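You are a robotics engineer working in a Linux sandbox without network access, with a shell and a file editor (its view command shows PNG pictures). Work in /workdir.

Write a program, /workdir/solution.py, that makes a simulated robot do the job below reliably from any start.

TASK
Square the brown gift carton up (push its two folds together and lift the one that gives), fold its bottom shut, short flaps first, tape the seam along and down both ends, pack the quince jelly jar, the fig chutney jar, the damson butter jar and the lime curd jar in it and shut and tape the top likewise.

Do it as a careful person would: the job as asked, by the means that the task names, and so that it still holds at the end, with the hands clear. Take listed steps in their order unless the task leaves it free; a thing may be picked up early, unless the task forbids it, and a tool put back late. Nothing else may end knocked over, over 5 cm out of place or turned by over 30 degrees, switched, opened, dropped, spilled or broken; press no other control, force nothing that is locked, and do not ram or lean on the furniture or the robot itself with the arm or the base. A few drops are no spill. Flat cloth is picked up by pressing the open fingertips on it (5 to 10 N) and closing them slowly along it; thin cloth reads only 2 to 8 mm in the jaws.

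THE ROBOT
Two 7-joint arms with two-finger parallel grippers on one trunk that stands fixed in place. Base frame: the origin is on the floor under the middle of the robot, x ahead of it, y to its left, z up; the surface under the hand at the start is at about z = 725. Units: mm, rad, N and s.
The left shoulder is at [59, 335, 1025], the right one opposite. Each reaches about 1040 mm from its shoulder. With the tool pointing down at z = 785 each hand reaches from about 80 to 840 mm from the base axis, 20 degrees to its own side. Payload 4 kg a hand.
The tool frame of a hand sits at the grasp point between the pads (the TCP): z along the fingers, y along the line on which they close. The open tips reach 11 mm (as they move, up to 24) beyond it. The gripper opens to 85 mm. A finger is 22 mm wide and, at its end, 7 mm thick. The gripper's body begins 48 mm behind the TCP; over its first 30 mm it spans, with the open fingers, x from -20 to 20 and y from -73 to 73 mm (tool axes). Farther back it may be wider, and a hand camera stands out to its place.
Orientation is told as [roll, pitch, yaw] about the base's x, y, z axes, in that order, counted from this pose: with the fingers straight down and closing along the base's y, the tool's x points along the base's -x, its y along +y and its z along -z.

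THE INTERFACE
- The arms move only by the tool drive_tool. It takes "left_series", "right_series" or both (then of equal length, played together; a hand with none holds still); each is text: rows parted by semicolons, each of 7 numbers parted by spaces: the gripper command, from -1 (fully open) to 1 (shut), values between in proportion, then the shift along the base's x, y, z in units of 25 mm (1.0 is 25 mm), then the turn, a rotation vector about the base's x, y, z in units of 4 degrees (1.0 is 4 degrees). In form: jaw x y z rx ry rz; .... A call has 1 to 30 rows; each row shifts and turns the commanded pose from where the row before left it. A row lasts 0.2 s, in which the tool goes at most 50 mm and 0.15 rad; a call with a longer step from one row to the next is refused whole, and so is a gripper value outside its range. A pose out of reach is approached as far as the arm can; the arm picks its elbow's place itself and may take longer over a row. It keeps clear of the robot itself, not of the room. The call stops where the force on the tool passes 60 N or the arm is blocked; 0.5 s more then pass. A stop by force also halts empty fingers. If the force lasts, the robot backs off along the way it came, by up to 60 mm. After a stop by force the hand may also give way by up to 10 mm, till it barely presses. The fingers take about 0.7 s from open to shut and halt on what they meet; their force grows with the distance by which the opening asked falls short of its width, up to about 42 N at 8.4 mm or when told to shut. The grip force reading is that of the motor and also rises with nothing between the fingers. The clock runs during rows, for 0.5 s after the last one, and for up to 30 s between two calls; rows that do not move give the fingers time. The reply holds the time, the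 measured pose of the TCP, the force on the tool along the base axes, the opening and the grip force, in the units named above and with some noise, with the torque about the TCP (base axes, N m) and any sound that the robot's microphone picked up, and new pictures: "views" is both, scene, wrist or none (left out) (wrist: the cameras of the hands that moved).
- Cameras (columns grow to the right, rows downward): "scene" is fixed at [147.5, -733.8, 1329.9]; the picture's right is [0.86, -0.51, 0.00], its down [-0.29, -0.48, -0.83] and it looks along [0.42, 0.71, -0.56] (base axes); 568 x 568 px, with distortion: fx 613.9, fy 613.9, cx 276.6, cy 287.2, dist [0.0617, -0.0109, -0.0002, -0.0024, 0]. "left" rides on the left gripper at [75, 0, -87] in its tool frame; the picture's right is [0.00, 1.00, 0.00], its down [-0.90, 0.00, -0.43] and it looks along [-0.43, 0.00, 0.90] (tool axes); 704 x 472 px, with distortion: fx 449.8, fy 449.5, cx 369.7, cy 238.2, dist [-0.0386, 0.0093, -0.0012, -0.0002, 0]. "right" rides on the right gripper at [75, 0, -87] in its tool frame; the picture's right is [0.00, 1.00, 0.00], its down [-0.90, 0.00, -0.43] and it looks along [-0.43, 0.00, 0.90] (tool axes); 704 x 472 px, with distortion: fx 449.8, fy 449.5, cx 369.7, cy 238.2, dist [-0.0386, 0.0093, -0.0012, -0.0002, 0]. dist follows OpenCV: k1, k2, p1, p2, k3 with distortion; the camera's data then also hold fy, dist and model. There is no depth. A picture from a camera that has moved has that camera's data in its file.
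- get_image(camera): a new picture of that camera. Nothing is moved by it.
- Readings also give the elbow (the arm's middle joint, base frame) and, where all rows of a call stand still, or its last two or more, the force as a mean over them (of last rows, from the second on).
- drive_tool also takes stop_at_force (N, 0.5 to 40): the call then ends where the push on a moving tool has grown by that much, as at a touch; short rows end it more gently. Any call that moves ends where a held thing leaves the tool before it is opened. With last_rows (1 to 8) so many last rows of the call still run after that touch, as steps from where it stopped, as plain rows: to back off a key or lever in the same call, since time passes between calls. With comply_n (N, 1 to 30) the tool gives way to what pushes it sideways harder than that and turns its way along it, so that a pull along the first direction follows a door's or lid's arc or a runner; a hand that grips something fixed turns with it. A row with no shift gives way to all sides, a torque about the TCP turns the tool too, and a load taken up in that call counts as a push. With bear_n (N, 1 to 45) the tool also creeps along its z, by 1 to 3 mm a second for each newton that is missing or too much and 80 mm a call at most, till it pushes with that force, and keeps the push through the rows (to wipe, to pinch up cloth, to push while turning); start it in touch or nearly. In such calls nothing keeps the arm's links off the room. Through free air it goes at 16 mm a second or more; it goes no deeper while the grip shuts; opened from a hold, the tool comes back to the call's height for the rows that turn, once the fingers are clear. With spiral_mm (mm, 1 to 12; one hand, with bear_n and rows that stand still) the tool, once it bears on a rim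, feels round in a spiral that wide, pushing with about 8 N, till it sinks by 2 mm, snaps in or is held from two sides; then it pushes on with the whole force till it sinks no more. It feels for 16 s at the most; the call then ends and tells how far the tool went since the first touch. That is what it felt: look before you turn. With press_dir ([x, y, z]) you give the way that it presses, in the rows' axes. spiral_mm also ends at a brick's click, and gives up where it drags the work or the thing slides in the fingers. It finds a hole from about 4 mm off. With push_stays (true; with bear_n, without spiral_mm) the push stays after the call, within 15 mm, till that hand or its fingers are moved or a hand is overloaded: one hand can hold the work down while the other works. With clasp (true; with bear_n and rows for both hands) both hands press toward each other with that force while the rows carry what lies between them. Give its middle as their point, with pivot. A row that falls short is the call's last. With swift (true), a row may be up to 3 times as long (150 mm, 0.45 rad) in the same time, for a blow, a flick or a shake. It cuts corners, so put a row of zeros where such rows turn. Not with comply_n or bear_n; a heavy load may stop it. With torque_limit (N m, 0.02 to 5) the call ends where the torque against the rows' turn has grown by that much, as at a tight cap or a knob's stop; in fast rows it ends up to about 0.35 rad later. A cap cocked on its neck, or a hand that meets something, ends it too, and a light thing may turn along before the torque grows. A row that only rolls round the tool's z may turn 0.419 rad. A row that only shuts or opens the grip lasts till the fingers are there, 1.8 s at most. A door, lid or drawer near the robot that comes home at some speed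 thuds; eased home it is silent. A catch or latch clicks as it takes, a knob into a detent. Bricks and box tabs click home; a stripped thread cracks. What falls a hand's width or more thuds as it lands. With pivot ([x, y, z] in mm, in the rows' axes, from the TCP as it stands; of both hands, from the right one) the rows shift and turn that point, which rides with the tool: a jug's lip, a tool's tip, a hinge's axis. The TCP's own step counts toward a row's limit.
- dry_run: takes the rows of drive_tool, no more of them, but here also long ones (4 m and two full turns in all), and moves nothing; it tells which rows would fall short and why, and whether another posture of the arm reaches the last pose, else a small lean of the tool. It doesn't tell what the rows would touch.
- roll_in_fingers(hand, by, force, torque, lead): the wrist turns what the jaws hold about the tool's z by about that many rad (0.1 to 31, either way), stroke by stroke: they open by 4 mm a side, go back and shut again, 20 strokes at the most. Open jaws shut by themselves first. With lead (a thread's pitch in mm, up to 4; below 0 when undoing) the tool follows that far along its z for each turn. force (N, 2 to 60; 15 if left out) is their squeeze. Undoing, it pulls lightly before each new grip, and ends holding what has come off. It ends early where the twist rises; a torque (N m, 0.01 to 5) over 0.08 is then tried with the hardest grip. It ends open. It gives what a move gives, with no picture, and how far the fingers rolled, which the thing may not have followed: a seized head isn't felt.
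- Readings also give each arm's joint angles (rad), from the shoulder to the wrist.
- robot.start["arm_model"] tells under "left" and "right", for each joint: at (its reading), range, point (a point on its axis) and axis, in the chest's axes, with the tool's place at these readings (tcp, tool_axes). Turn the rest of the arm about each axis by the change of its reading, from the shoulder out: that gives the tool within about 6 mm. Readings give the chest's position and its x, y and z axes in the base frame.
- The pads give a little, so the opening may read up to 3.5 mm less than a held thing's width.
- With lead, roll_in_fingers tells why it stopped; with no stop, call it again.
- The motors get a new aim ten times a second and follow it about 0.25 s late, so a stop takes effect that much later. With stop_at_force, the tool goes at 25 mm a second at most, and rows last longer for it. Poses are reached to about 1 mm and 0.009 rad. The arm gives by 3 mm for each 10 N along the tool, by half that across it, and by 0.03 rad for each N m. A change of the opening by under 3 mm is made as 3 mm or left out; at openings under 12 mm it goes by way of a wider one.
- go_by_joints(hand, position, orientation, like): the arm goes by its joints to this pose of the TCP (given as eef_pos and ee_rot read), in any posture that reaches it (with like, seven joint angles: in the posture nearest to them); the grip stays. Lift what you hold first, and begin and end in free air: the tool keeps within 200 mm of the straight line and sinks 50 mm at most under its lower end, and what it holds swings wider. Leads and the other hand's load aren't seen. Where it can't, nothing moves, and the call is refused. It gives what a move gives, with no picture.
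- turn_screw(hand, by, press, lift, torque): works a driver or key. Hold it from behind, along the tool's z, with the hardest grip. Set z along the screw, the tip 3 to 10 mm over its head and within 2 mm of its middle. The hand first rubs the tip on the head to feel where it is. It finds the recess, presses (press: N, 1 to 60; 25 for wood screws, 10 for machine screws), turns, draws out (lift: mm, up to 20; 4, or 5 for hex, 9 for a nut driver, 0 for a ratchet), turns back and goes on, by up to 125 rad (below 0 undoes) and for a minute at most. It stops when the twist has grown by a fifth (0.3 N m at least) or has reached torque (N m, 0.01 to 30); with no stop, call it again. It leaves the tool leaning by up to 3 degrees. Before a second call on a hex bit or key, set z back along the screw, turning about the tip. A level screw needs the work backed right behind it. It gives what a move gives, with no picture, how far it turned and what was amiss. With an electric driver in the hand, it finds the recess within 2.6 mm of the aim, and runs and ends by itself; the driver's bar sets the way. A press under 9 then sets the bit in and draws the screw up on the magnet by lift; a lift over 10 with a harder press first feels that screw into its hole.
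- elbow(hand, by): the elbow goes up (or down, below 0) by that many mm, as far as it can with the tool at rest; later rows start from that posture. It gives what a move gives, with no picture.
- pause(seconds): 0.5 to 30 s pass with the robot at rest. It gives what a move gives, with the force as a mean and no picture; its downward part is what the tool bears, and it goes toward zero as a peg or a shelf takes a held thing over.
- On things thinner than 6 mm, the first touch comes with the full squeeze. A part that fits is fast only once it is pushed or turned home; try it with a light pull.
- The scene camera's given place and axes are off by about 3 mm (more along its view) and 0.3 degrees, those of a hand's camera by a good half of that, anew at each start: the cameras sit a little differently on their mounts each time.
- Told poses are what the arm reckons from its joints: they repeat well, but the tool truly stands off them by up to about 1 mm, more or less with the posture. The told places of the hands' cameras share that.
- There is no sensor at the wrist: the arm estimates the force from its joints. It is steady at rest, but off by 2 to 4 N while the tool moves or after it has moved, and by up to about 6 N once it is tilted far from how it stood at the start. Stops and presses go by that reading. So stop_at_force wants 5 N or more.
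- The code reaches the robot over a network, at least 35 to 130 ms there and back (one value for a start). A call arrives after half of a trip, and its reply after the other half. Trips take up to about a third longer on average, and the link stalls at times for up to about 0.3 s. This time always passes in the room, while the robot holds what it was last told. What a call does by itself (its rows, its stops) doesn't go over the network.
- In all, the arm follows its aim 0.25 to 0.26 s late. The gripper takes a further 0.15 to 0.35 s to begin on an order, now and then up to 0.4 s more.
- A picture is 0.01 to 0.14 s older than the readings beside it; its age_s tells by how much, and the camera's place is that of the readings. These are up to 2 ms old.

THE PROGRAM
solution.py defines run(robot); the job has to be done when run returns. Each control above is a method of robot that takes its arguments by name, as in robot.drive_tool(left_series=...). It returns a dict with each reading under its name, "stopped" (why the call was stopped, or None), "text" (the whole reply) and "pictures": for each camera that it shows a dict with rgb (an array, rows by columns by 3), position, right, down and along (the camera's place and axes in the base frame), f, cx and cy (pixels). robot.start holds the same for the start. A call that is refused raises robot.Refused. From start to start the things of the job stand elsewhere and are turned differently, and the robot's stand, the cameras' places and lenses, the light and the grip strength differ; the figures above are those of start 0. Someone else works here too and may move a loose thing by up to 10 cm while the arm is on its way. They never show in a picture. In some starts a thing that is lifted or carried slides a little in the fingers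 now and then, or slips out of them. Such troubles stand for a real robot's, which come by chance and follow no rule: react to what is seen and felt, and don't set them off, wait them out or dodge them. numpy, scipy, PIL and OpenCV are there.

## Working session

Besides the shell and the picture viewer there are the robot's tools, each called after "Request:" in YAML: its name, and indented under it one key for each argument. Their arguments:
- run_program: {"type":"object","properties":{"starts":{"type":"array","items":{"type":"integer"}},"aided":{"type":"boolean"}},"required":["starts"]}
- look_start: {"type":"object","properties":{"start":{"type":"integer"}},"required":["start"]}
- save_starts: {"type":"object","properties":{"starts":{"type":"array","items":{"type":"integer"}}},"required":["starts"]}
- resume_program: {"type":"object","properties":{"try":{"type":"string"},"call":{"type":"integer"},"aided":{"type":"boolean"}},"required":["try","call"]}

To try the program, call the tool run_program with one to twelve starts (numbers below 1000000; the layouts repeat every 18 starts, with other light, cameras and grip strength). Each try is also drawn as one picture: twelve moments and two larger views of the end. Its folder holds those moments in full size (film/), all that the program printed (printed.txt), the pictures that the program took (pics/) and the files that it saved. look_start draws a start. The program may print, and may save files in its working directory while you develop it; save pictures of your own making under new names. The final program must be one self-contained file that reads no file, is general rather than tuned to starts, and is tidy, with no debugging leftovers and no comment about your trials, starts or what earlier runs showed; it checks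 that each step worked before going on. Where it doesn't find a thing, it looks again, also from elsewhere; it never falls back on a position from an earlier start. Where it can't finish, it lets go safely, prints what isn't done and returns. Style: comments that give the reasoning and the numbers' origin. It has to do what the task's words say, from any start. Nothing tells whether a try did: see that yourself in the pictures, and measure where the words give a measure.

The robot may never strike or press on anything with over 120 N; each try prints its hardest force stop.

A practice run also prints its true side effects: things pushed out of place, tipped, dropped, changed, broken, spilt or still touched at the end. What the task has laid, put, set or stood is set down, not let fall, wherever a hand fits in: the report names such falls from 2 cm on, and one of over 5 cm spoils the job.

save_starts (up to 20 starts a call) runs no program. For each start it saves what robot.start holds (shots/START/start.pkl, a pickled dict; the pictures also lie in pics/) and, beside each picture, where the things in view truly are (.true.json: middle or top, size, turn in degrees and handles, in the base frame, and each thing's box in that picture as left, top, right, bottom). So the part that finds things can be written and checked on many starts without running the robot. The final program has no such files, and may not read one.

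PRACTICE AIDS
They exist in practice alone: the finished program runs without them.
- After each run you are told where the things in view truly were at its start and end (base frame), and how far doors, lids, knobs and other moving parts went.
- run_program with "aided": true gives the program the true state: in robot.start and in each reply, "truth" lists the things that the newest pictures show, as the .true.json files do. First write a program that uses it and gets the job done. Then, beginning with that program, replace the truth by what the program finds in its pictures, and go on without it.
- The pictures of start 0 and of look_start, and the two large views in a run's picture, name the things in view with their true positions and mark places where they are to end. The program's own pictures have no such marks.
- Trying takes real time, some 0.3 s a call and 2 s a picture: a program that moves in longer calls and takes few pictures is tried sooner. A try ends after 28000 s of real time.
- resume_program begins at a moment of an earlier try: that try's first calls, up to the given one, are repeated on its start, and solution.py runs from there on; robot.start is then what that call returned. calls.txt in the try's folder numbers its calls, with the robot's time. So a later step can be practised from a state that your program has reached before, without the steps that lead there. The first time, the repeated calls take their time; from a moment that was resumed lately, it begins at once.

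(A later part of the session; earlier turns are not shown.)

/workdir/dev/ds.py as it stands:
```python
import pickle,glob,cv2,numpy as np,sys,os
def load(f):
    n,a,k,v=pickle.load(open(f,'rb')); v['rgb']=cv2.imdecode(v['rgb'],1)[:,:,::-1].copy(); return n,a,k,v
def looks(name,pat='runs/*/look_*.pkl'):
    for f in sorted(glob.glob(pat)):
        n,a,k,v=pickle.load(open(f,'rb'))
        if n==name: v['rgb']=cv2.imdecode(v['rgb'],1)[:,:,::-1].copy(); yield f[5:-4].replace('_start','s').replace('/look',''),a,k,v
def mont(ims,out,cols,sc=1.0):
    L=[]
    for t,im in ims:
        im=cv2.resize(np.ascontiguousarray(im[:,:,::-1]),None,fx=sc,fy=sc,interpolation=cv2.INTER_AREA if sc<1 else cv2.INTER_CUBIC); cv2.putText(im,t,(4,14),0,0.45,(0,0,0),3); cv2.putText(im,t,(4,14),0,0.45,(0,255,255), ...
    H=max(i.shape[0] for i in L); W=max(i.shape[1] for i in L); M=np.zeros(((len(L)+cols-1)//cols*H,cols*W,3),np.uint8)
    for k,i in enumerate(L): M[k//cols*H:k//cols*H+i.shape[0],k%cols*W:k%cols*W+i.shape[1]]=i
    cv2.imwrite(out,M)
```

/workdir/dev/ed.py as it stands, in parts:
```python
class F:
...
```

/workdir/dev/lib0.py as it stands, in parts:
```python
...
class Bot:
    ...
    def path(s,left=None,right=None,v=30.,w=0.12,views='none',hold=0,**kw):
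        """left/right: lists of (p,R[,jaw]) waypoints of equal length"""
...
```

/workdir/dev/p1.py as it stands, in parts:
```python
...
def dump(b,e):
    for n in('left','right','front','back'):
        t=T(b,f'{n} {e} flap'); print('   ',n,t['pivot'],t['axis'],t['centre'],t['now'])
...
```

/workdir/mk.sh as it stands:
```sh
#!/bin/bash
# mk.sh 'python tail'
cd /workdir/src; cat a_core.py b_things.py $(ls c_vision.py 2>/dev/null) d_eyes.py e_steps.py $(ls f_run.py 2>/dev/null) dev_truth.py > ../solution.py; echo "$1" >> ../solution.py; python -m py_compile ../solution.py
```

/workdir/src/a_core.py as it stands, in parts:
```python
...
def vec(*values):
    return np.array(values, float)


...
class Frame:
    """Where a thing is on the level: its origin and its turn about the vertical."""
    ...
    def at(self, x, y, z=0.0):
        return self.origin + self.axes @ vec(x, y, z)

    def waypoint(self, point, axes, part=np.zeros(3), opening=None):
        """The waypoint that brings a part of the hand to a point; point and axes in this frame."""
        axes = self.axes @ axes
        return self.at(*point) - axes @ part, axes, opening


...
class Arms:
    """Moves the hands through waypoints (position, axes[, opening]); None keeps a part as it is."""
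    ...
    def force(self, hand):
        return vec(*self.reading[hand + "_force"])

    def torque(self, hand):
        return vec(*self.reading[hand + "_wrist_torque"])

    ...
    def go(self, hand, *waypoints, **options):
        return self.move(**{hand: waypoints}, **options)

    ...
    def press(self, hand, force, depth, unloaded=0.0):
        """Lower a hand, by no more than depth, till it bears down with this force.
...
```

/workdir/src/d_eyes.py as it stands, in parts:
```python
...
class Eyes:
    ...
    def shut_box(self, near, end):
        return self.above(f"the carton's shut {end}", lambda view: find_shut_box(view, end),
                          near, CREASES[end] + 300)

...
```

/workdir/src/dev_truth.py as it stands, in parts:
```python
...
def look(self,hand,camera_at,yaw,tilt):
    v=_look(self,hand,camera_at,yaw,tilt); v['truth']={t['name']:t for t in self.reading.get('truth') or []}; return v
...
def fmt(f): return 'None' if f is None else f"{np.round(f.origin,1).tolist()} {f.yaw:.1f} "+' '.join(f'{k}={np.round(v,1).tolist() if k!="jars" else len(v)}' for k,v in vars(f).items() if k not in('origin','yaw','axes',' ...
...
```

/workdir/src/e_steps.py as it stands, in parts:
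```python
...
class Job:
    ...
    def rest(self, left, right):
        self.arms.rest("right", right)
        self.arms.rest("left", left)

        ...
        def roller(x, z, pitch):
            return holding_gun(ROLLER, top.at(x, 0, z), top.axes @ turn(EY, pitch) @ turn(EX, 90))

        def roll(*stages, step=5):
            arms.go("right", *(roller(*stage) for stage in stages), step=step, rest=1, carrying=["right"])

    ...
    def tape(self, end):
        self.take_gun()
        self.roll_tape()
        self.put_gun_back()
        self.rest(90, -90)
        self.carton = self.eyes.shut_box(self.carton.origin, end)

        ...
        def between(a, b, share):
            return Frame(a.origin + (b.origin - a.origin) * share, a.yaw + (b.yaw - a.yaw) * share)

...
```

View /workdir/tmp/m.png

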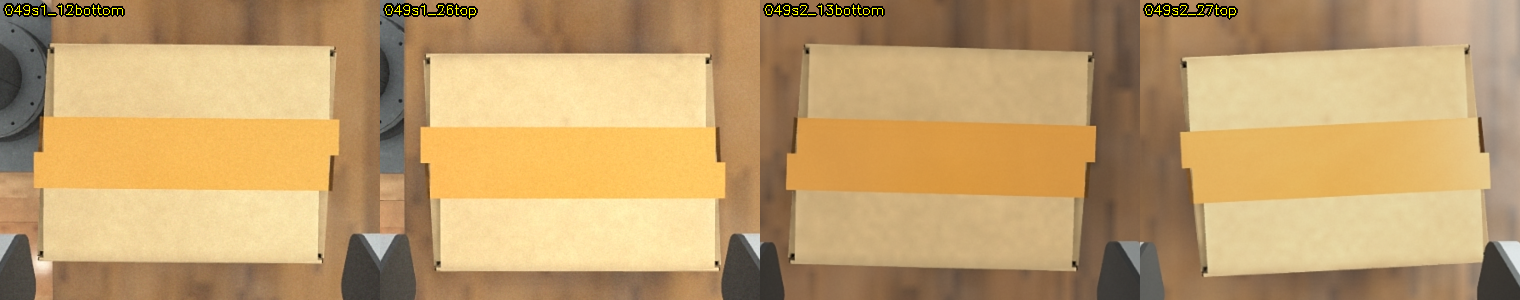

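```bash
cd /workdir; tail -2 runs/049_start2/calls.txt; cat > tmp/tail.py <<'E'
def run(robot):
    a=Arms(robot); c=vec(476,-196.5,823)
    a.rest('right',0)
    v=a.look('right',c+vec(-230,0,230),0,0); pickle.dump(v,open('near.pkl','wb'))
    a.rest('right',-180)
    v=a.look('right',c+vec(230,0,230),-180,0); pickle.dump(v,open('far.pkl','wb'))
    print(a.reading['text'][:900])
E
./mk.sh "$(cat tmp/tail.py)"
```

```text
357 875.0 s go_by_joints
358 877.0 s drive_tool
```

```bash
cd /workdir; tail -8 solution.py; ls runs | tail -4
```

```text
USE_TRUTH=set()
def run(robot):
    a=Arms(robot); c=vec(476,-196.5,823)
    a.rest('right',0)
    v=a.look('right',c+vec(-230,0,230),0,0); pickle.dump(v,open('near.pkl','wb'))
    a.rest('right',-180)
    v=a.look('right',c+vec(230,0,230),-180,0); pickle.dump(v,open('far.pkl','wb'))
    print(a.reading['text'][:900])
048_start2
049_start1
049_start15
049_start2
```

Request:
resume_program:
  try: "049_start2"
  call: 358

```text
start 2: the program ran to its end; ended at 903 s after 6 calls; force stops 0; side effects: none; picture: runs/050_start2/film.png
truly, at the start (base frame, mm): brown gift carton middle [513.0, -157.0, 727.0], turned 177.0 degrees; quince jelly jar middle [432.0, 168.0, 760.0], turned 179.0 degrees; brown gift carton inside top [515.0, -115.0, 798.0], turned 177.0 degrees; fig chutney jar middle [347.0, 153.0, 760.0], turned -172.0 degrees; damson butter jar middle [448.0, 80.0, 760.0], turned -163.0 degrees; lime curd jar middle [364.0, 64.0, 760.0], turned -154.0 degrees; brown gift carton left top flap middle [535.0, -238.0, 733.0], turned to 0.0 degrees (shut 90.0, open 0.0); brown gift carton left wall middle [538.0, -158.0, 733.0], turned to 2.0 degrees (shut 90.0, open 0.0); brown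 gift carton front top flap middle [509.0, -241.0, 727.0], turned to 0.0 degrees (shut 90.0, open 0.0); yellow jar tray middle [398.0, 116.0, 731.0], turned -169.0 degrees; brown gift carton back top flap middle [369.0, -234.0, 736.0], turned to 0.0 degrees (shut 90.0, open 0.0); brown gift carton back wall middle [373.0, -150.0, 736.0], turned to 178.0 degrees (shut 90.0, open 0.0); brown gift carton left bottom flap middle [542.0, -78.0, 733.0], turned to 0.0 degrees (shut 90.0, open 0.0); brown gift carton front bottom flap middle [517.0, -73.0, 727.0], turned to 0.0 degrees (shut 90.0, open 0.0); brown gift carton back bottom flap middle [377.0, -66.0, 736.0], turned to 0.0 degrees (shut 90.0, open 0.0); parcel leaflet middle [830.0, -250.0, 858.0], turned -90.0 degrees
truly, at the end (base frame, mm): brown gift carton middle [483.0, -268.0, 775.0], turned -177.0 degrees; quince jelly jar middle [479.0, -233.0, 759.0], turned -178.0 degrees; brown gift carton inside top [479.0, -196.0, 733.0], turned -177.0 degrees; fig chutney jar middle [473.0, -161.0, 759.0], turned -169.0 degrees; damson butter jar middle [523.0, -194.0, 763.0], turned -160.0 degrees; lime curd jar middle [430.0, -199.0, 763.0], turned -151.0 degrees; brown gift carton left top flap middle [537.0, -195.0, 819.0], turned to 90.0 degrees (shut 90.0, open 0.0); brown gift carton left wall middle [573.0, -191.0, 775.0], turned to 87.2 degrees (shut 90.0, open 0.0); brown gift carton front top flap middle [481.0, -232.0, 823.0], turned to 90.3 degrees (shut 90.0, open 0.0); brown gift carton back top flap middle [471.0, -161.0, 823.0], turned to 90.3 degrees (shut 90.0, open 0.0); brown gift carton left bottom flap middle [537.0, -195.0, 730.0], turned to 89.7 degrees (shut 90.0, open 0.0); parcel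 leaflet middle [830.0, -250.0, 858.0], turned -90.0 degrees; brown gift carton back wall middle [469.0, -125.0, 775.0], turned to 92.8 degrees (shut 90.0, open 0.0); brown gift carton right top flap middle [415.0, -198.0, 819.0], turned to 90.0 degrees (shut 90.0, open 0.0); brown gift carton front bottom flap middle [481.0, -232.0, 727.0], turned to 90.0 degrees (shut 90.0, open 0.0); brown gift carton back bottom flap middle [471.0, -161.0, 727.0], turned to 90.0 degrees (shut 90.0, open 0.0)
truly, parts that move: brown gift carton left top flap turns from 90 (shut) to 0 (open) degrees: 0 at the start, 0 to 99.8 on the way, 90 at the end; brown gift carton left wall turns from 90 (shut) to 0 (open) degrees: 2 at the start, 2 to 135 on the way, 87.2 at the end; brown gift carton front top flap turns from 90 (shut) to 0 (open) degrees: 0 at the start, -66.8 to 90.6 on the way, 90.3 at the end; brown gift carton back top flap turns from 90 (shut) to 0 (open) degrees: 0 at the start, -65.6 to 90.4 on the way, 90.3 at the end; brown gift carton back wall turns from 90 (shut) to 0 (open) degrees: 178 at the start, 45 to 178 on the way, 92.8 at the end; brown gift carton left bottom flap turns from 90 (shut) to 0 (open) degrees: 0 at the start, 0 to 99.7 on the way, 89.7 at the end; brown gift carton front bottom flap turns from 90 (shut) to 0 (open) degrees: 0 at the start, -1.5 to 90.6 on the way, 90 at the end; brown gift carton back bottom flap turns from 90 (shut) to 0 (open) degrees: 0 at the start, -3.1 to 90.3 on the way, 90 at the end
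clock: 902.5
left_eef_pos: [450.8, 149.8, 1080.2]
left_ee_rot: [0.001, 0.004, 1.569]
left_force: [-0.1, 1.4, -1.6]
left_wrist_torque: [-0.06, -0.03, -0.25]
left_grip_width: 0.0
left_grip_force: 20.9
left_joint angles: [-0.162, 0.415, -0.909, 1.388, 0.323, 1.492, 0.843]
left_elbow: [222.0, 364.2, 1412.0]
right_eef_pos: [630.1, -196.4, 966.2]
right_ee_rot: [0.0, 0.0, -3.14]
right_force: [-1.0, -0.2, 1.0]
right_wrist_torque: [0.04, -0.29, 0.01]
right_grip_width: 85.2
right_grip_force: 0.0
right_joint angles: [-0.154, 0.901, -0.972, 1.033, 0.705, 1.51, -0.635]
right_elbow: [380.8, -388.0, 1291.0]
right joints allow a turn about the tool's z of: [2.793, -3.84]
chest position: [0.0, 0.1, 1024.7]
chest axes: [[1.0, 0.0001, 0.0], [-0.0001, 1.0, 0.0], [0.0, 0.0, 1.0]]
```

```bash
cd /workdir; python - <<'E'
import sys; sys.path.insert(0,'dev')
from ds import *
ims=[(n,pickle.load(open(f'runs/050_start2/{n}.pkl','rb'))['rgb']) for n in('near','far')]
mont(ims,'tmp/m.png',2,0.9)
E
```

```text
(no output)
```

View /workdir/tmp/m.png

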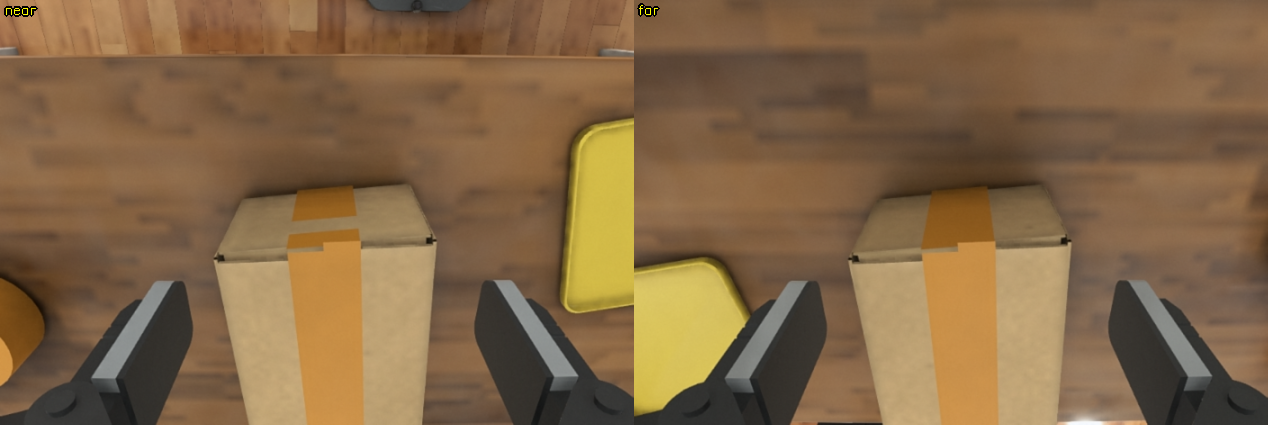

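```bash
cd /workdir; cat dev/ed.py; python - <<'E'
exec(open('dev/ed.py').read())
r=F('e_steps.py')
r('''        if arms.press("left", 13, depth=12, unloaded=unloaded) < 8:''','''        if arms.press("left", 13, depth=21, unloaded=unloaded) < 8:''')
r('''        if arms.press("right", 19, depth=12, unloaded=unloaded) < 12:''','''        if arms.press("right", 19, depth=16, unloaded=unloaded) < 12:''')
r('''aside = top.waypoint((-65, 50, 4), leaning''','''aside = top.waypoint((-65, 50, 1), leaning''')
r('''arms.press("left", 10, depth=16, unloaded=arms.force("left")[2])''','''arms.press("left", 12, depth=18, unloaded=arms.force("left")[2])''')
r.between('''        roll((-98, 7, 20), (-104, 3, 20)''','''        arms.go("right", roller(-135, -25, 70)''','''        # Pressed against the corner the level gun would wedge, so it goes round it through the air.
        roll((-97, 7, 20), (-104, 12, 20), (-113, 8, 20), (-116, -2, 20), (-116, -10, 20), step=4)

        def push():
            """The roller is 0.1 m below the hand, so the torque tells of the push as the force does."""
            return (arms.torque("right")[1] / 0.1 - arms.force("right")[0]) / 2

        x, unloaded = -113, push()
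        for z in (-10, -25, -41):
            roll((x, z, 20))
            while push() - unloaded < 6 and x < -96:
                x += 1.5
                roll((x, z, 20))
        top = Frame(top.at(x + 107, 0), top.yaw)
        # Tipped forward, the gun sets its blade on the tape.
        roll((-125, -38, 20), (-125, -35, 40), (-118, -28, 55), (-118, -28, 70), step=8)
        for x in range(-114, -101, 3):
            arms.sounds.clear()
            roll((x, -28, 70), step=3)
            if "snap" in arms.sounds:
                break
''')
r('''        self.carton = self.eyes.shut_box(self.carton.origin, end)
''','''        self.carton = self.eyes.shut_box(self.carton.origin, end)
        self.eyes.tape_on_wall(self.carton, 1)
        self.arms.rest("right", 0)
        self.eyes.tape_on_wall(self.carton, -1)
''')
r=F('d_eyes.py')
r('''    def gun(self, near''','''    def tape_on_wall(self, box, side):
        """How far the tape reaches down the far wall (side +1) or the near one (-1)."""
        view = self.arms.look("right", box.at(side * 240, 0, 220), -90 - 90 * side, 0)
        return find_tape(view, box, side)

    def gun(self, near''')
r=F('dev_truth.py')
r('''find_tray=t_tray)''','''find_tray=t_tray,find_tape=lambda v,box,side:None)''')
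r('''pickle.dump((name,a,k,d),''','''pickle.dump((name,[(x.origin,x.yaw) if isinstance(x,Frame) else x for x in a],k,d),''')
r('''def fmt(f): return 'None' if f is None else''','''def fmt(f): return str(f) if not isinstance(f,Frame) else''')
E
sed -n '/def roll_tape/,/def tape/p' src/e_steps.py | tail -32; ./mk.sh 'def run(robot): dev_run(robot,ALL)'
```

```text
class F:
    def __init__(s,f): s.f='/workdir/src/'+f; s.s=open(s.f).read()
    def __call__(s,a,b):
        assert s.s.count(a)==1,(s.s.count(a),a); s.s=s.s.replace(a,b); open(s.f,'w').write(s.s); return s
    def between(s,a,b,new):
        i=s.s.index(a); j=s.s.index(b,i) if b else len(s.s); s.s=s.s[:i]+new+s.s[j:]; open(s.f,'w').write(s.s); return s
        # The tape now holds the seam, and the left hand makes way by moving to the box's edge.
        aside = top.waypoint((-65, 50, 1), leaning(1, 40, 0), vec(0, 7, 24), SHUT)
        arms.go("left", (arms.aim["left"][0] + 60 * UP, None), shifted(aside, vec(0, 20, 56)), aside, rest=1)
        arms.press("left", 12, depth=18, unloaded=arms.force("left")[2])

        for stage in ((0, 8.5, 75), (-25, 6.5, 60), (-50, 5, 50), (-75, 5, 35), (-90, 5, 20)):
            roll(stage, step=6)
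        # Pressed against the corner the level gun would wedge, so it goes round it through the air.
        roll((-97, 7, 20), (-104, 12, 20), (-113, 8, 20), (-116, -2, 20), (-116, -10, 20), step=4)

        def push():
            """The roller is 0.1 m below the hand, so the torque tells of the push as the force does."""
            return (arms.torque("right")[1] / 0.1 - arms.force("right")[0]) / 2

        x, unloaded = -113, push()
        for z in (-10, -25, -41):
            roll((x, z, 20))
            while push() - unloaded < 6 and x < -96:
                x += 1.5
                roll((x, z, 20))
        top = Frame(top.at(x + 107, 0), top.yaw)
        # Tipped forward, the gun sets its blade on the tape.
        roll((-125, -38, 20), (-125, -35, 40), (-118, -28, 55), (-118, -28, 70), step=8)
        for x in range(-114, -101, 3):
            arms.sounds.clear()
            roll((x, -28, 70), step=3)
            if "snap" in arms.sounds:
                break
        arms.go("right", roller(-135, -25, 70), roller(-135, 50, 70), carrying=["right"])
        arms.withdraw("left", 100)

    def tape(self, end):
```

Request:
run_program:
  starts: [2,15,21,30,36,58]
  aided: true

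```text
start 2: the program ran to its end; ended at 927 s after 389 calls; force stops 0; side effects: none; picture: runs/051_start2/film.png
truly, at the start (base frame, mm): brown gift carton middle [513.0, -157.0, 727.0], turned 177.0 degrees; quince jelly jar middle [432.0, 168.0, 760.0], turned 179.0 degrees; brown gift carton inside top [515.0, -115.0, 798.0], turned 177.0 degrees; fig chutney jar middle [347.0, 153.0, 760.0], turned -172.0 degrees; damson butter jar middle [448.0, 80.0, 760.0], turned -163.0 degrees; lime curd jar middle [364.0, 64.0, 760.0], turned -154.0 degrees; brown gift carton left top flap middle [535.0, -238.0, 733.0], turned to 0.0 degrees (shut 90.0, open 0.0); brown gift carton left wall middle [538.0, -158.0, 733.0], turned to 2.0 degrees (shut 90.0, open 0.0); brown gift carton front top flap middle [509.0, -241.0, 727.0], turned to 0.0 degrees (shut 90.0, open 0.0); yellow jar tray middle [398.0, 116.0, 731.0], turned -169.0 degrees; brown gift carton back top flap middle [369.0, -234.0, 736.0], turned to 0.0 degrees (shut 90.0, open 0.0); brown gift carton back wall middle [373.0, -150.0, 736.0], turned to 178.0 degrees (shut 90.0, open 0.0); brown gift carton left bottom flap middle [542.0, -78.0, 733.0], turned to 0.0 degrees (shut 90.0, open 0.0); brown gift carton front bottom flap middle [517.0, -73.0, 727.0], turned to 0.0 degrees (shut 90.0, open 0.0); brown gift carton back bottom flap middle [377.0, -66.0, 736.0], turned to 0.0 degrees (shut 90.0, open 0.0); parcel leaflet middle [830.0, -250.0, 858.0], turned -90.0 degrees
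truly, at the end (base frame, mm): brown gift carton middle [467.0, -271.0, 775.0], turned -180.0 degrees; quince jelly jar middle [464.0, -236.0, 759.0], turned 175.0 degrees; fig chutney jar middle [463.0, -163.0, 759.0], turned -172.0 degrees; damson butter jar middle [510.0, -198.0, 763.0], turned -166.0 degrees; lime curd jar middle [418.0, -199.0, 763.0], turned -149.0 degrees; brown gift carton back top flap middle [460.0, -156.0, 845.0], turned to 52.8 degrees (shut 90.0, open 0.0); brown gift carton front top flap middle [467.0, -243.0, 846.0], turned to 50.8 degrees (shut 90.0, open 0.0); brown gift carton right top flap middle [402.0, -198.0, 820.0], turned to 88.7 degrees (shut 90.0, open 0.0); brown gift carton left top flap middle [525.0, -201.0, 820.0], turned to 88.6 degrees (shut 90.0, open 0.0); brown gift carton right wall middle [367.0, -199.0, 775.0], turned to 87.2 degrees (shut 90.0, open 0.0); brown gift carton back wall middle [460.0, -128.0, 775.0], turned to 92.8 degrees (shut 90.0, open 0.0); brown gift carton left wall middle [560.0, -199.0, 775.0], turned to 87.2 degrees (shut 90.0, open 0.0); brown gift carton back bottom flap middle [460.0, -163.0, 727.0], turned to 90.0 degrees (shut 90.0, open 0.0); yellow jar tray middle [398.0, 116.0, 731.0], turned -169.0 degrees; brown gift carton front bottom flap middle [467.0, -235.0, 727.0], turned to 90.0 degrees (shut 90.0, open 0.0); brown gift carton left bottom flap middle [525.0, -201.0, 730.0], turned to 89.7 degrees (shut 90.0, open 0.0)
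truly, parts that move: brown gift carton left top flap turns from 90 (shut) to 0 (open) degrees: 0 at the start, 0 to 99.9 on the way, 88.6 at the end; brown gift carton left wall turns from 90 (shut) to 0 (open) degrees: 2 at the start, 2 to 135 on the way, 87.2 at the end; brown gift carton front top flap turns from 90 (shut) to 0 (open) degrees: 0 at the start, -66.7 to 90.6 on the way, 50.8 at the end; brown gift carton back top flap turns from 90 (shut) to 0 (open) degrees: 0 at the start, -64.4 to 90.3 on the way, 52.8 at the end; brown gift carton back wall turns from 90 (shut) to 0 (open) degrees: 178 at the start, 45 to 178 on the way, 92.8 at the end; brown gift carton left bottom flap turns from 90 (shut) to 0 (open) degrees: 0 at the start, 0 to 100.3 on the way, 89.7 at the end; brown gift carton front bottom flap turns from 90 (shut) to 0 (open) degrees: 0 at the start, -1.5 to 90.6 on the way, 90 at the end; brown gift carton back bottom flap turns from 90 (shut) to 0 (open) degrees: 0 at the start, -3.2 to 90.3 on the way, 90 at the end
survey [] call 0 t 0.0
line_up [] call 7 t 23.2
push_folds [] call 50 t 101.8
stand_up [] call 69 t 139.7
fold ['bottom'] call 93 t 197.3
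tape ['bottom'] call 133 t 303.2
turn_over [] call 204 t 462.3
spread_flaps [] call 212 t 487.1
pack ['quince jelly', 0, -37, 270] call 223 t 530.4
pack ['fig chutney', 0, 37, 90] call 238 t 571.5
pack ['damson butter', 46, 0, 0] call 253 t 610.0
pack ['lime curd', -46, 0, 180] call 268 t 642.7
fold ['top'] call 283 t 678.6
tape ['top'] call 321 t 780.0
TROUBLE the carton's shut top is not to be seen

start 15: the program ran to its end; ended at 893 s after 369 calls; force stops 0; side effects: none; picture: runs/051_start15/film.png
truly, at the start (base frame, mm): brown gift carton middle [444.0, -229.0, 727.0], turned -91.0 degrees; quince jelly jar middle [600.0, -14.0, 760.0], turned 96.0 degrees; brown gift carton inside top [402.0, -228.0, 798.0], turned -91.0 degrees; fig chutney jar middle [574.0, 68.0, 760.0], turned 105.0 degrees; damson butter jar middle [514.0, -41.0, 760.0], turned 114.0 degrees; lime curd jar middle [488.0, 40.0, 760.0], turned 123.0 degrees; brown gift carton back wall middle [441.0, -369.0, 736.0], turned to 178.0 degrees (shut 90.0, open 0.0); brown gift carton left wall middle [444.0, -204.0, 733.0], turned to 2.0 degrees (shut 90.0, open 0.0); brown gift carton left top flap middle [524.0, -206.0, 733.0], turned to 0.0 degrees (shut 90.0, open 0.0); brown gift carton back top flap middle [524.0, -371.0, 736.0], turned to 0.0 degrees (shut 90.0, open 0.0); brown gift carton front top flap middle [528.0, -231.0, 727.0], turned to 0.0 degrees (shut 90.0, open 0.0); brown gift carton left bottom flap middle [365.0, -202.0, 733.0], turned to 0.0 degrees (shut 90.0, open 0.0); brown gift carton back bottom flap middle [357.0, -367.0, 736.0], turned to 0.0 degrees (shut 90.0, open 0.0); brown gift carton front bottom flap middle [360.0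, -227.0, 727.0], turned to 0.0 degrees (shut 90.0, open 0.0); yellow jar tray middle [544.0, 13.0, 731.0], turned 108.0 degrees; red tape gun middle [417.0, -553.0, 754.0], turned -2.0 degrees
truly, at the end (base frame, mm): brown gift carton middle [469.0, -296.0, 775.0], turned 180.0 degrees; lime curd jar middle [420.0, -225.0, 763.0], turned 123.0 degrees; brown gift carton right top flap middle [405.0, -223.0, 819.0], turned to 90.0 degrees (shut 90.0, open 0.0); brown gift carton right wall middle [369.0, -224.0, 775.0], turned to 87.3 degrees (shut 90.0, open 0.0); brown gift carton back top flap middle [463.0, -188.0, 823.0], turned to 90.3 degrees (shut 90.0, open 0.0); brown gift carton front top flap middle [469.0, -260.0, 823.0], turned to 90.3 degrees (shut 90.0, open 0.0); brown gift carton back wall middle [463.0, -153.0, 775.0], turned to 92.7 degrees (shut 90.0, open 0.0); brown gift carton left top flap middle [527.0, -226.0, 819.0], turned to 90.0 degrees (shut 90.0, open 0.0); brown gift carton back bottom flap middle [463.0, -188.0, 727.0], turned to 90.0 degrees (shut 90.0, open 0.0); brown gift carton left wall middle [563.0, -224.0, 775.0], turned to 87.3 degrees (shut 90.0, open 0.0); yellow jar tray middle [544.0, 13.0, 731.0], turned 108.0 degrees; red tape gun middle [422.0, -555.0, 754.0], turned -2.0 degrees; shallow washing tub middle [620.0, 365.0, 743.0], turned 0.0 degrees
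truly, parts that move: brown gift carton back wall turns from 90 (shut) to 0 (open) degrees: 178 at the start, 45 to 178 on the way, 92.7 at the end; brown gift carton left wall turns from 90 (shut) to 0 (open) degrees: 2 at the start, 2 to 135 on the way, 87.3 at the end; brown gift carton left top flap turns from 90 (shut) to 0 (open) degrees: 0 at the start, 0 to 100.4 on the way, 90 at the end; brown gift carton back top flap turns from 90 (shut) to 0 (open) degrees: 0 at the start, -64.4 to 90.3 on the way, 90.3 at the end; brown gift carton front top flap turns from 90 (shut) to 0 (open) degrees: 0 at the start, -65 to 90.6 on the way, 90.3 at the end; brown gift carton left bottom flap turns from 90 (shut) to 0 (open) degrees: 0 at the start, 0 to 99.3 on the way, 89.7 at the end; brown gift carton back bottom flap turns from 90 (shut) to 0 (open) degrees: 0 at the start, -3.2 to 90.3 on the way, 90 at the end; brown gift carton front bottom flap turns from 90 (shut) to 0 (open) degrees: 0 at the start, -1.5 to 90.6 on the way, 90 at the end
survey [] call 0 t 0.0
line_up [] call 8 t 23.5
push_folds [] call 34 t 68.9
stand_up [] call 54 t 108.4
fold ['bottom'] call 78 t 164.8
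tape ['bottom'] call 116 t 269.6
turn_over [] call 186 t 424.4
spread_flaps [] call 194 t 449.1
pack ['quince jelly', 0, -37, 270] call 205 t 494.1
pack ['fig chutney', 0, 37, 90] call 220 t 533.1
pack ['damson butter', 46, 0, 0] call 235 t 570.2
pack ['lime curd', -46, 0, 180] call 250 t 602.6
fold ['top'] call 265 t 638.5
tape ['top'] call 303 t 742.0

start 21: the program ran to its end; ended at 123 s after 66 calls; force stops 0; side effects: pc carton is still touched; pc carton right is still touched; pc carton left is still touched; picture: runs/051_start21/film.png
truly, at the start (base frame, mm): brown gift carton middle [415.0, -131.0, 727.0], turned -118.0 degrees; quince jelly jar middle [538.0, 220.0, 760.0], turned -174.0 degrees; brown gift carton inside top [377.0, -111.0, 798.0], turned -118.0 degrees; fig chutney jar middle [457.0, 193.0, 760.0], turned -165.0 degrees; damson butter jar middle [566.0, 134.0, 760.0], turned -156.0 degrees; lime curd jar middle [485.0, 107.0, 760.0], turned -147.0 degrees; yellow jar tray middle [512.0, 163.0, 731.0], turned -162.0 degrees; brown gift carton left wall middle [426.0, -109.0, 733.0], turned to 2.0 degrees (shut 90.0, open 0.0); brown gift carton left top flap middle [497.0, -146.0, 733.0], turned to 0.0 degrees (shut 90.0, open 0.0); brown gift carton front top flap middle [489.0, -170.0, 727.0], turned to 0.0 degrees (shut 90.0, open 0.0); brown gift carton left bottom flap middle [356.0, -71.0, 733.0], turned to 0.0 degrees (shut 90.0, open 0.0); teal shorts middle [611.0, 463.0, 761.0], its own corners (two of the hem, then the upper outer ends) [[571.0, 415.0, 730.0], [681.0, 435.0, 730.0], [698.0, 412.0, 754.0], [568.0, 371.0, 734.0]], the middle of its top edge [696.0, 455.0, 774.0], 20% lying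 open; brown gift carton front bottom flap middle [340.0, -92.0, 727.0], turned to 0.0 degrees (shut 90.0, open 0.0); brown gift carton back wall middle [349.0, -255.0, 736.0], turned to 178.0 degrees (shut 90.0, open 0.0); shallow washing tub middle [620.0, 465.0, 743.0], turned 0.0 degrees; brown gift carton back top flap middle [424.0, -294.0, 736.0], turned to 0.0 degrees (shut 90.0, open 0.0)
truly, at the end (base frame, mm): brown gift carton middle [553.0, -90.0, 806.0], turned -91.0 degrees; quince jelly jar middle [538.0, 220.0, 760.0], turned -174.0 degrees; brown gift carton inside top [512.0, -91.0, 878.0], turned -91.0 degrees; fig chutney jar middle [457.0, 193.0, 760.0], turned -165.0 degrees; damson butter jar middle [566.0, 134.0, 760.0], turned -156.0 degrees; lime curd jar middle [485.0, 107.0, 760.0], turned -147.0 degrees; brown gift carton left wall middle [553.0, -65.0, 813.0], turned to 2.0 degrees (shut 90.0, open 0.0); brown gift carton back wall middle [551.0, -230.0, 812.0], turned to 178.0 degrees (shut 90.0, open 0.0); brown gift carton left bottom flap middle [473.0, -64.0, 814.0], turned to 0.0 degrees (shut 90.0, open 0.0); brown gift carton left top flap middle [633.0, -66.0, 812.0], turned to 0.0 degrees (shut 90.0, open 0.0); brown gift carton back top flap middle [635.0, -232.0, 811.0], turned to -0.0 degrees (shut 90.0, open 0.0); brown gift carton back bottom flap middle [467.0, -229.0, 813.0], turned to 0.0 degrees (shut 90.0, open 0.0); brown gift carton front bottom flap middle [469.0, -89.0, 807.0], turned to 0.0 degrees (shut 90.0, open 0.0); brown gift carton front top flap middle [637.0, -91.0, 805.0], turned to 0.0 degrees (shut 90.0, open 0.0); red tape gun middle [441.0, -430.0, 754.0], turned -18.0 degrees; yellow jar tray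 middle [512.0, 163.0, 731.0], turned -162.0 degrees
truly, parts that move: brown gift carton left wall turns from 90 (shut) to 0 (open) degrees: 2 at the start, 2 to 2 on the way, 2 at the end; brown gift carton left top flap turns from 90 (shut) to 0 (open) degrees: 0 at the start, 0 to 0 on the way, 0 at the end; brown gift carton front top flap turns from 90 (shut) to 0 (open) degrees: 0 at the start, 0 to 0 on the way, 0 at the end; brown gift carton left bottom flap turns from 90 (shut) to 0 (open) degrees: 0 at the start, 0 to 0 on the way, 0 at the end; brown gift carton front bottom flap turns from 90 (shut) to 0 (open) degrees: 0 at the start, 0 to 0 on the way, 0 at the end; brown gift carton back wall turns from 90 (shut) to 0 (open) degrees: 178 at the start, 178 to 178 on the way, 178 at the end; brown gift carton back top flap turns from 90 (shut) to 0 (open) degrees: 0 at the start, 0 to 0 on the way, -0 at the end; brown gift carton right top flap turns from 90 (shut) to 0 (open) degrees: -0 at the start, -0 to -0 on the way, -0 at the end
survey [] call 0 t 0.0
line_up [] call 8 t 26.1
push_folds [] call 53 t 101.3
TROUBLE neither fold gives

start 30: the program ran to its end; ended at 887 s after 371 calls; force stops 0; side effects: none; picture: runs/051_start30/film.png
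truly, at the start (base frame, mm): brown gift carton middle [588.0, -136.0, 727.0], turned -113.0 degrees; quince jelly jar middle [519.0, 85.0, 760.0], turned 36.0 degrees; brown gift carton inside top [549.0, -120.0, 798.0], turned -113.0 degrees; fig chutney jar middle [577.0, 149.0, 760.0], turned 45.0 degrees; damson butter jar middle [452.0, 145.0, 760.0], turned 54.0 degrees; lime curd jar middle [509.0, 209.0, 760.0], turned 63.0 degrees; brown gift carton left bottom flap middle [524.0, -82.0, 733.0], turned to 0.0 degrees (shut 90.0, open 0.0); brown gift carton front bottom flap middle [511.0, -103.0, 727.0], turned to 0.0 degrees (shut 90.0, open 0.0); brown gift carton left wall middle [598.0, -113.0, 733.0], turned to 2.0 degrees (shut 90.0, open 0.0); brown gift carton back bottom flap middle [456.0, -232.0, 736.0], turned to 0.0 degrees (shut 90.0, open 0.0); brown gift carton back wall middle [533.0, -265.0, 736.0], turned to 178.0 degrees (shut 90.0, open 0.0); brown gift carton right bottom flap middle [449.0, -256.0, 729.0], turned to -0.0 degrees (shut 90.0, open 0.0); brown gift carton left top flap middle [671.0, -145.0, 733.0], turned to 0.0 degrees (shut 90.0, open 0.0); brown gift carton front top flap middle [665.0, -169.0, 727.0], turned to 0.0 degrees (shut 90.0, open 0.0); brown gift carton back top flap middle [610.0, -298.0, 736.0], turned to 0.0 degrees (shut 90.0, open 0.0); yellow jar tray middle [514.0, 147.0, 731.0], turned 48.0 degrees
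truly, at the end (base frame, mm): brown gift carton middle [468.0, -273.0, 775.0], turned 180.0 degrees; lime curd jar middle [419.0, -201.0, 763.0], turned 63.0 degrees; brown gift carton right top flap middle [404.0, -199.0, 819.0], turned to 90.0 degrees (shut 90.0, open 0.0); brown gift carton right wall middle [368.0, -200.0, 775.0], turned to 87.3 degrees (shut 90.0, open 0.0); brown gift carton back top flap middle [462.0, -165.0, 823.0], turned to 90.3 degrees (shut 90.0, open 0.0); brown gift carton front top flap middle [468.0, -237.0, 823.0], turned to 90.3 degrees (shut 90.0, open 0.0); brown gift carton back wall middle [462.0, -129.0, 775.0], turned to 92.7 degrees (shut 90.0, open 0.0); brown gift carton left top flap middle [526.0, -203.0, 819.0], turned to 90.0 degrees (shut 90.0, open 0.0); brown gift carton left wall middle [562.0, -201.0, 775.0], turned to 87.3 degrees (shut 90.0, open 0.0); yellow jar tray middle [514.0, 147.0, 731.0], turned 48.0 degrees; red tape gun middle [526.0, -455.0, 754.0], turned -27.0 degrees
truly, parts that move: brown gift carton left bottom flap turns from 90 (shut) to 0 (open) degrees: 0 at the start, 0 to 98.9 on the way, 89.7 at the end; brown gift carton front bottom flap turns from 90 (shut) to 0 (open) degrees: 0 at the start, -1.5 to 90.6 on the way, 90 at the end; brown gift carton left wall turns from 90 (shut) to 0 (open) degrees: 2 at the start, 2 to 135 on the way, 87.3 at the end; brown gift carton back bottom flap turns from 90 (shut) to 0 (open) degrees: 0 at the start, -2.9 to 90.3 on the way, 90 at the end; brown gift carton back wall turns from 90 (shut) to 0 (open) degrees: 178 at the start, 45 to 178 on the way, 92.7 at the end; brown gift carton right bottom flap turns from 90 (shut) to 0 (open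) degrees: -0 at the start, -2.7 to 98 on the way, 89.7 at the end; brown gift carton left top flap turns from 90 (shut) to 0 (open) degrees: 0 at the start, 0 to 99.9 on the way, 90 at the end; brown gift carton front top flap turns from 90 (shut) to 0 (open) degrees: 0 at the start, -66.1 to 90.6 on the way, 90.3 at the end
survey [] call 0 t 0.0
line_up [] call 7 t 24.8
push_folds [] call 34 t 69.2
stand_up [] call 54 t 108.4
fold ['bottom'] call 78 t 163.7
tape ['bottom'] call 118 t 267.0
turn_over [] call 188 t 422.3
spread_flaps [] call 196 t 447.0
pack ['quince jelly', 0, -37, 270] call 207 t 491.5
pack ['fig chutney', 0, 37, 90] call 222 t 530.4
pack ['damson butter', 46, 0, 0] call 237 t 566.8
pack ['lime curd', -46, 0, 180] call 252 t 598.6
fold ['top'] call 267 t 635.7
tape ['top'] call 305 t 736.6

start 36: the program ran to its end; ended at 893 s after 374 calls; force stops 0; side effects: none; picture: runs/051_start36/film.png
truly, at the start (base frame, mm): brown gift carton middle [524.0, -174.0, 727.0], turned -74.0 degrees; quince jelly jar middle [526.0, 157.0, 760.0], turned -144.0 degrees; brown gift carton inside top [483.0, -185.0, 798.0], turned -74.0 degrees; fig chutney jar middle [469.0, 93.0, 760.0], turned -135.0 degrees; damson butter jar middle [593.0, 97.0, 760.0], turned -126.0 degrees; lime curd jar middle [536.0, 33.0, 760.0], turned -117.0 degrees; brown gift carton back bottom flap middle [480.0, -331.0, 736.0], turned to 0.0 degrees (shut 90.0, open 0.0); brown gift carton left bottom flap middle [440.0, -171.0, 733.0], turned to 0.0 degrees (shut 90.0, open 0.0); brown gift carton front bottom flap middle [443.0, -196.0, 727.0], turned to 0.0 degrees (shut 90.0, open 0.0); brown gift carton back wall middle [561.0, -309.0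, 736.0], turned to 178.0 degrees (shut 90.0, open 0.0); brown gift carton left wall middle [517.0, -150.0, 733.0], turned to 2.0 degrees (shut 90.0, open 0.0); brown gift carton left top flap middle [594.0, -128.0, 733.0], turned to 0.0 degrees (shut 90.0, open 0.0); brown gift carton back top flap middle [642.0, -286.0, 736.0], turned to 0.0 degrees (shut 90.0, open 0.0); brown gift carton front top flap middle [604.0, -151.0, 727.0], turned to 0.0 degrees (shut 90.0, open 0.0); yellow jar tray middle [531.0, 95.0, 731.0], turned -132.0 degrees; red tape gun middle [484.0, -523.0, 754.0], turned -4.0 degrees
truly, at the end (base frame, mm): brown gift carton middle [472.0, -272.0, 775.0], turned -180.0 degrees; lime curd jar middle [422.0, -200.0, 763.0], turned -117.0 degrees; brown gift carton right top flap middle [407.0, -199.0, 819.0], turned to 90.0 degrees (shut 90.0, open 0.0); brown gift carton right wall middle [371.0, -201.0, 775.0], turned to 87.3 degrees (shut 90.0, open 0.0); brown gift carton back top flap middle [465.0, -164.0, 823.0], turned to 90.3 degrees (shut 90.0, open 0.0); brown gift carton front top flap middle [471.0, -236.0, 823.0], turned to 90.3 degrees (shut 90.0, open 0.0); brown gift carton back wall middle [464.0, -128.0, 775.0], turned to 92.7 degrees (shut 90.0, open 0.0); brown gift carton left top flap middle [529.0, -201.0, 819.0], turned to 90.0 degrees (shut 90.0, open 0.0); brown gift carton back bottom flap middle [465.0, -164.0, 727.0], turned to 90.0 degrees (shut 90.0, open 0.0); brown gift carton left wall middle [565.0, -199.0, 775.0], turned to 87.3 degrees (shut 90.0, open 0.0); yellow jar tray middle [531.0, 95.0, 731.0], turned -132.0 degrees; red tape gun middle [492.0, -526.0, 754.0], turned -4.0 degrees; teal shorts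 middle [661.0, 363.0, 761.0], its own corners (two of the hem, then the upper outer ends) [[621.0, 315.0, 730.0], [731.0, 335.0, 730.0], [748.0, 312.0, 754.0], [618.0, 271.0, 734.0]], the middle of its top edge [746.0, 355.0, 774.0], 20% lying open
truly, parts that move: brown gift carton back bottom flap turns from 90 (shut) to 0 (open) degrees: 0 at the start, -3.3 to 90.3 on the way, 90 at the end; brown gift carton left bottom flap turns from 90 (shut) to 0 (open) degrees: 0 at the start, 0 to 100 on the way, 89.7 at the end; brown gift carton front bottom flap turns from 90 (shut) to 0 (open) degrees: 0 at the start, -1.5 to 90.6 on the way, 90 at the end; brown gift carton back wall turns from 90 (shut) to 0 (open) degrees: 178 at the start, 45 to 178 on the way, 92.7 at the end; brown gift carton left wall turns from 90 (shut) to 0 (open) degrees: 2 at the start, 2 to 135 on the way, 87.3 at the end; brown gift carton left top flap turns from 90 (shut) to 0 (open) degrees: 0 at the start, 0 to 99.8 on the way, 90 at the end; brown gift carton back top flap turns from 90 (shut) to 0 (open) degrees: 0 at the start, -64.3 to 90.3 on the way, 90.3 at the end; brown gift carton front top flap turns from 90 (shut) to 0 (open) degrees: 0 at the start, -66.1 to 90.6 on the way, 90.3 at the end
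survey [] call 0 t 0.0
line_up [] call 6 t 22.6
push_folds [] call 32 t 66.8
stand_up [] call 53 t 106.5
fold ['bottom'] call 77 t 162.8
tape ['bottom'] call 118 t 267.3
turn_over [] call 189 t 422.4
spread_flaps [] call 197 t 448.8
pack ['quince jelly', 0, -37, 270] call 208 t 491.9
pack ['fig chutney', 0, 37, 90] call 223 t 531.6
pack ['damson butter', 46, 0, 0] call 238 t 567.2
pack ['lime curd', -46, 0, 180] call 253 t 599.0
fold ['top'] call 268 t 637.2
tape ['top'] call 308 t 740.7

start 58: the program ran to its end; ended at 889 s after 374 calls; force stops 0; side effects: none; picture: runs/051_start58/film.png
truly, at the start (base frame, mm): brown gift carton middle [417.0, -181.0, 727.0], turned -114.0 degrees; quince jelly jar middle [345.0, 142.0, 760.0], turned -67.0 degrees; brown gift carton inside top [379.0, -164.0, 798.0], turned -114.0 degrees; fig chutney jar middle [394.0, 71.0, 760.0], turned -58.0 degrees; damson butter jar middle [419.0, 193.0, 760.0], turned -49.0 degrees; lime curd jar middle [468.0, 123.0, 760.0], turned -40.0 degrees; yellow jar tray middle [406.0, 132.0, 731.0], turned -55.0 degrees; brown gift carton left top flap middle [501.0, -190.0, 733.0], turned to 0.0 degrees (shut 90.0, open 0.0); brown gift carton front top flap middle [494.0, -215.0, 727.0], turned to 0.0 degrees (shut 90.0, open 0.0); brown gift carton left wall middle [427.0, -158.0, 733.0], turned to 2.0 degrees (shut 90.0, open 0.0); brown gift carton back top flap middle [438.0, -343.0, 736.0], turned to 0.0 degrees (shut 90.0, open 0.0); brown gift carton back wall middle [361.0, -309.0, 736.0], turned to 178.0 degrees (shut 90.0, open 0.0); brown gift carton right top flap middle [424.0, -364.0, 729.0], turned to -0.0 degrees (shut 90.0, open 0.0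); brown gift carton left bottom flap middle [354.0, -126.0, 733.0], turned to 0.0 degrees (shut 90.0, open 0.0); brown gift carton front bottom flap middle [341.0, -147.0, 727.0], turned to 0.0 degrees (shut 90.0, open 0.0); brown gift carton right wall middle [351.0, -332.0, 729.0], turned to 2.0 degrees (shut 90.0, open 0.0)
truly, at the end (base frame, mm): brown gift carton middle [466.0, -273.0, 775.0], turned 179.0 degrees; lime curd jar middle [418.0, -201.0, 763.0], turned -40.0 degrees; brown gift carton right top flap middle [402.0, -199.0, 819.0], turned to 90.0 degrees (shut 90.0, open 0.0); brown gift carton right wall middle [367.0, -200.0, 775.0], turned to 87.3 degrees (shut 90.0, open 0.0); brown gift carton back top flap middle [461.0, -165.0, 823.0], turned to 90.3 degrees (shut 90.0, open 0.0); brown gift carton front top flap middle [466.0, -237.0, 823.0], turned to 90.3 degrees (shut 90.0, open 0.0); brown gift carton back wall middle [461.0, -129.0, 775.0], turned to 92.7 degrees (shut 90.0, open 0.0); brown gift carton left top flap middle [525.0, -203.0, 819.0], turned to 90.0 degrees (shut 90.0, open 0.0); brown gift carton front bottom flap middle [466.0, -237.0, 727.0], turned to 90.0 degrees (shut 90.0, open 0.0); brown gift carton left wall middle [560.0, -201.0, 775.0], turned to 87.3 degrees (shut 90.0, open 0.0); yellow jar tray middle [406.0, 132.0, 731.0], turned -55.0 degrees; red tape gun middle [449.0, -493.0, 754.0], turned 0.0 degrees; teal shorts middle [610.0, 413.0, 761.0], its own corners (two of the hem, then the upper outer ends) [[571.0, 365.0, 730.0], [681.0, 385.0, 730.0], [698.0, 362.0, 754.0], [568.0, 322.0, 734.0]], the middle of its top edge [696.0, 405.0, 774.0], 20% lying open
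truly, parts that move: brown gift carton left top flap turns from 90 (shut) to 0 (open) degrees: 0 at the start, 0 to 99.2 on the way, 90 at the end; brown gift carton front top flap turns from 90 (shut) to 0 (open) degrees: 0 at the start, -66.1 to 90.6 on the way, 90.3 at the end; brown gift carton left wall turns from 90 (shut) to 0 (open) degrees: 2 at the start, 2 to 135 on the way, 87.3 at the end; brown gift carton back top flap turns from 90 (shut) to 0 (open) degrees: 0 at the start, -64.5 to 90.3 on the way, 90.3 at the end; brown gift carton back wall turns from 90 (shut) to 0 (open) degrees: 178 at the start, 45 to 178 on the way, 92.7 at the end; brown gift carton right top flap turns from 90 (shut) to 0 (open) degrees: -0 at the start, -0 to 98.7 on the way, 90 at the end; brown gift carton left bottom flap turns from 90 (shut) to 0 (open) degrees: 0 at the start, 0 to 99.5 on the way, 89.7 at the end; brown gift carton front bottom flap turns from 90 (shut) to 0 (open) degrees: 0 at the start, -1.5 to 90.6 on the way, 90 at the end
survey [] call 0 t 0.0
line_up [] call 8 t 24.0
push_folds [] call 34 t 69.3
stand_up [] call 55 t 108.5
fold ['bottom'] call 79 t 163.7
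tape ['bottom'] call 118 t 269.0
turn_over [] call 188 t 420.1
spread_flaps [] call 196 t 445.6
pack ['quince jelly', 0, -37, 270] call 207 t 488.0
pack ['fig chutney', 0, 37, 90] call 222 t 526.1
pack ['damson butter', 46, 0, 0] call 237 t 562.6
pack ['lime curd', -46, 0, 180] call 252 t 596.6
fold ['top'] call 267 t 633.0
tape ['top'] call 307 t 735.0
```

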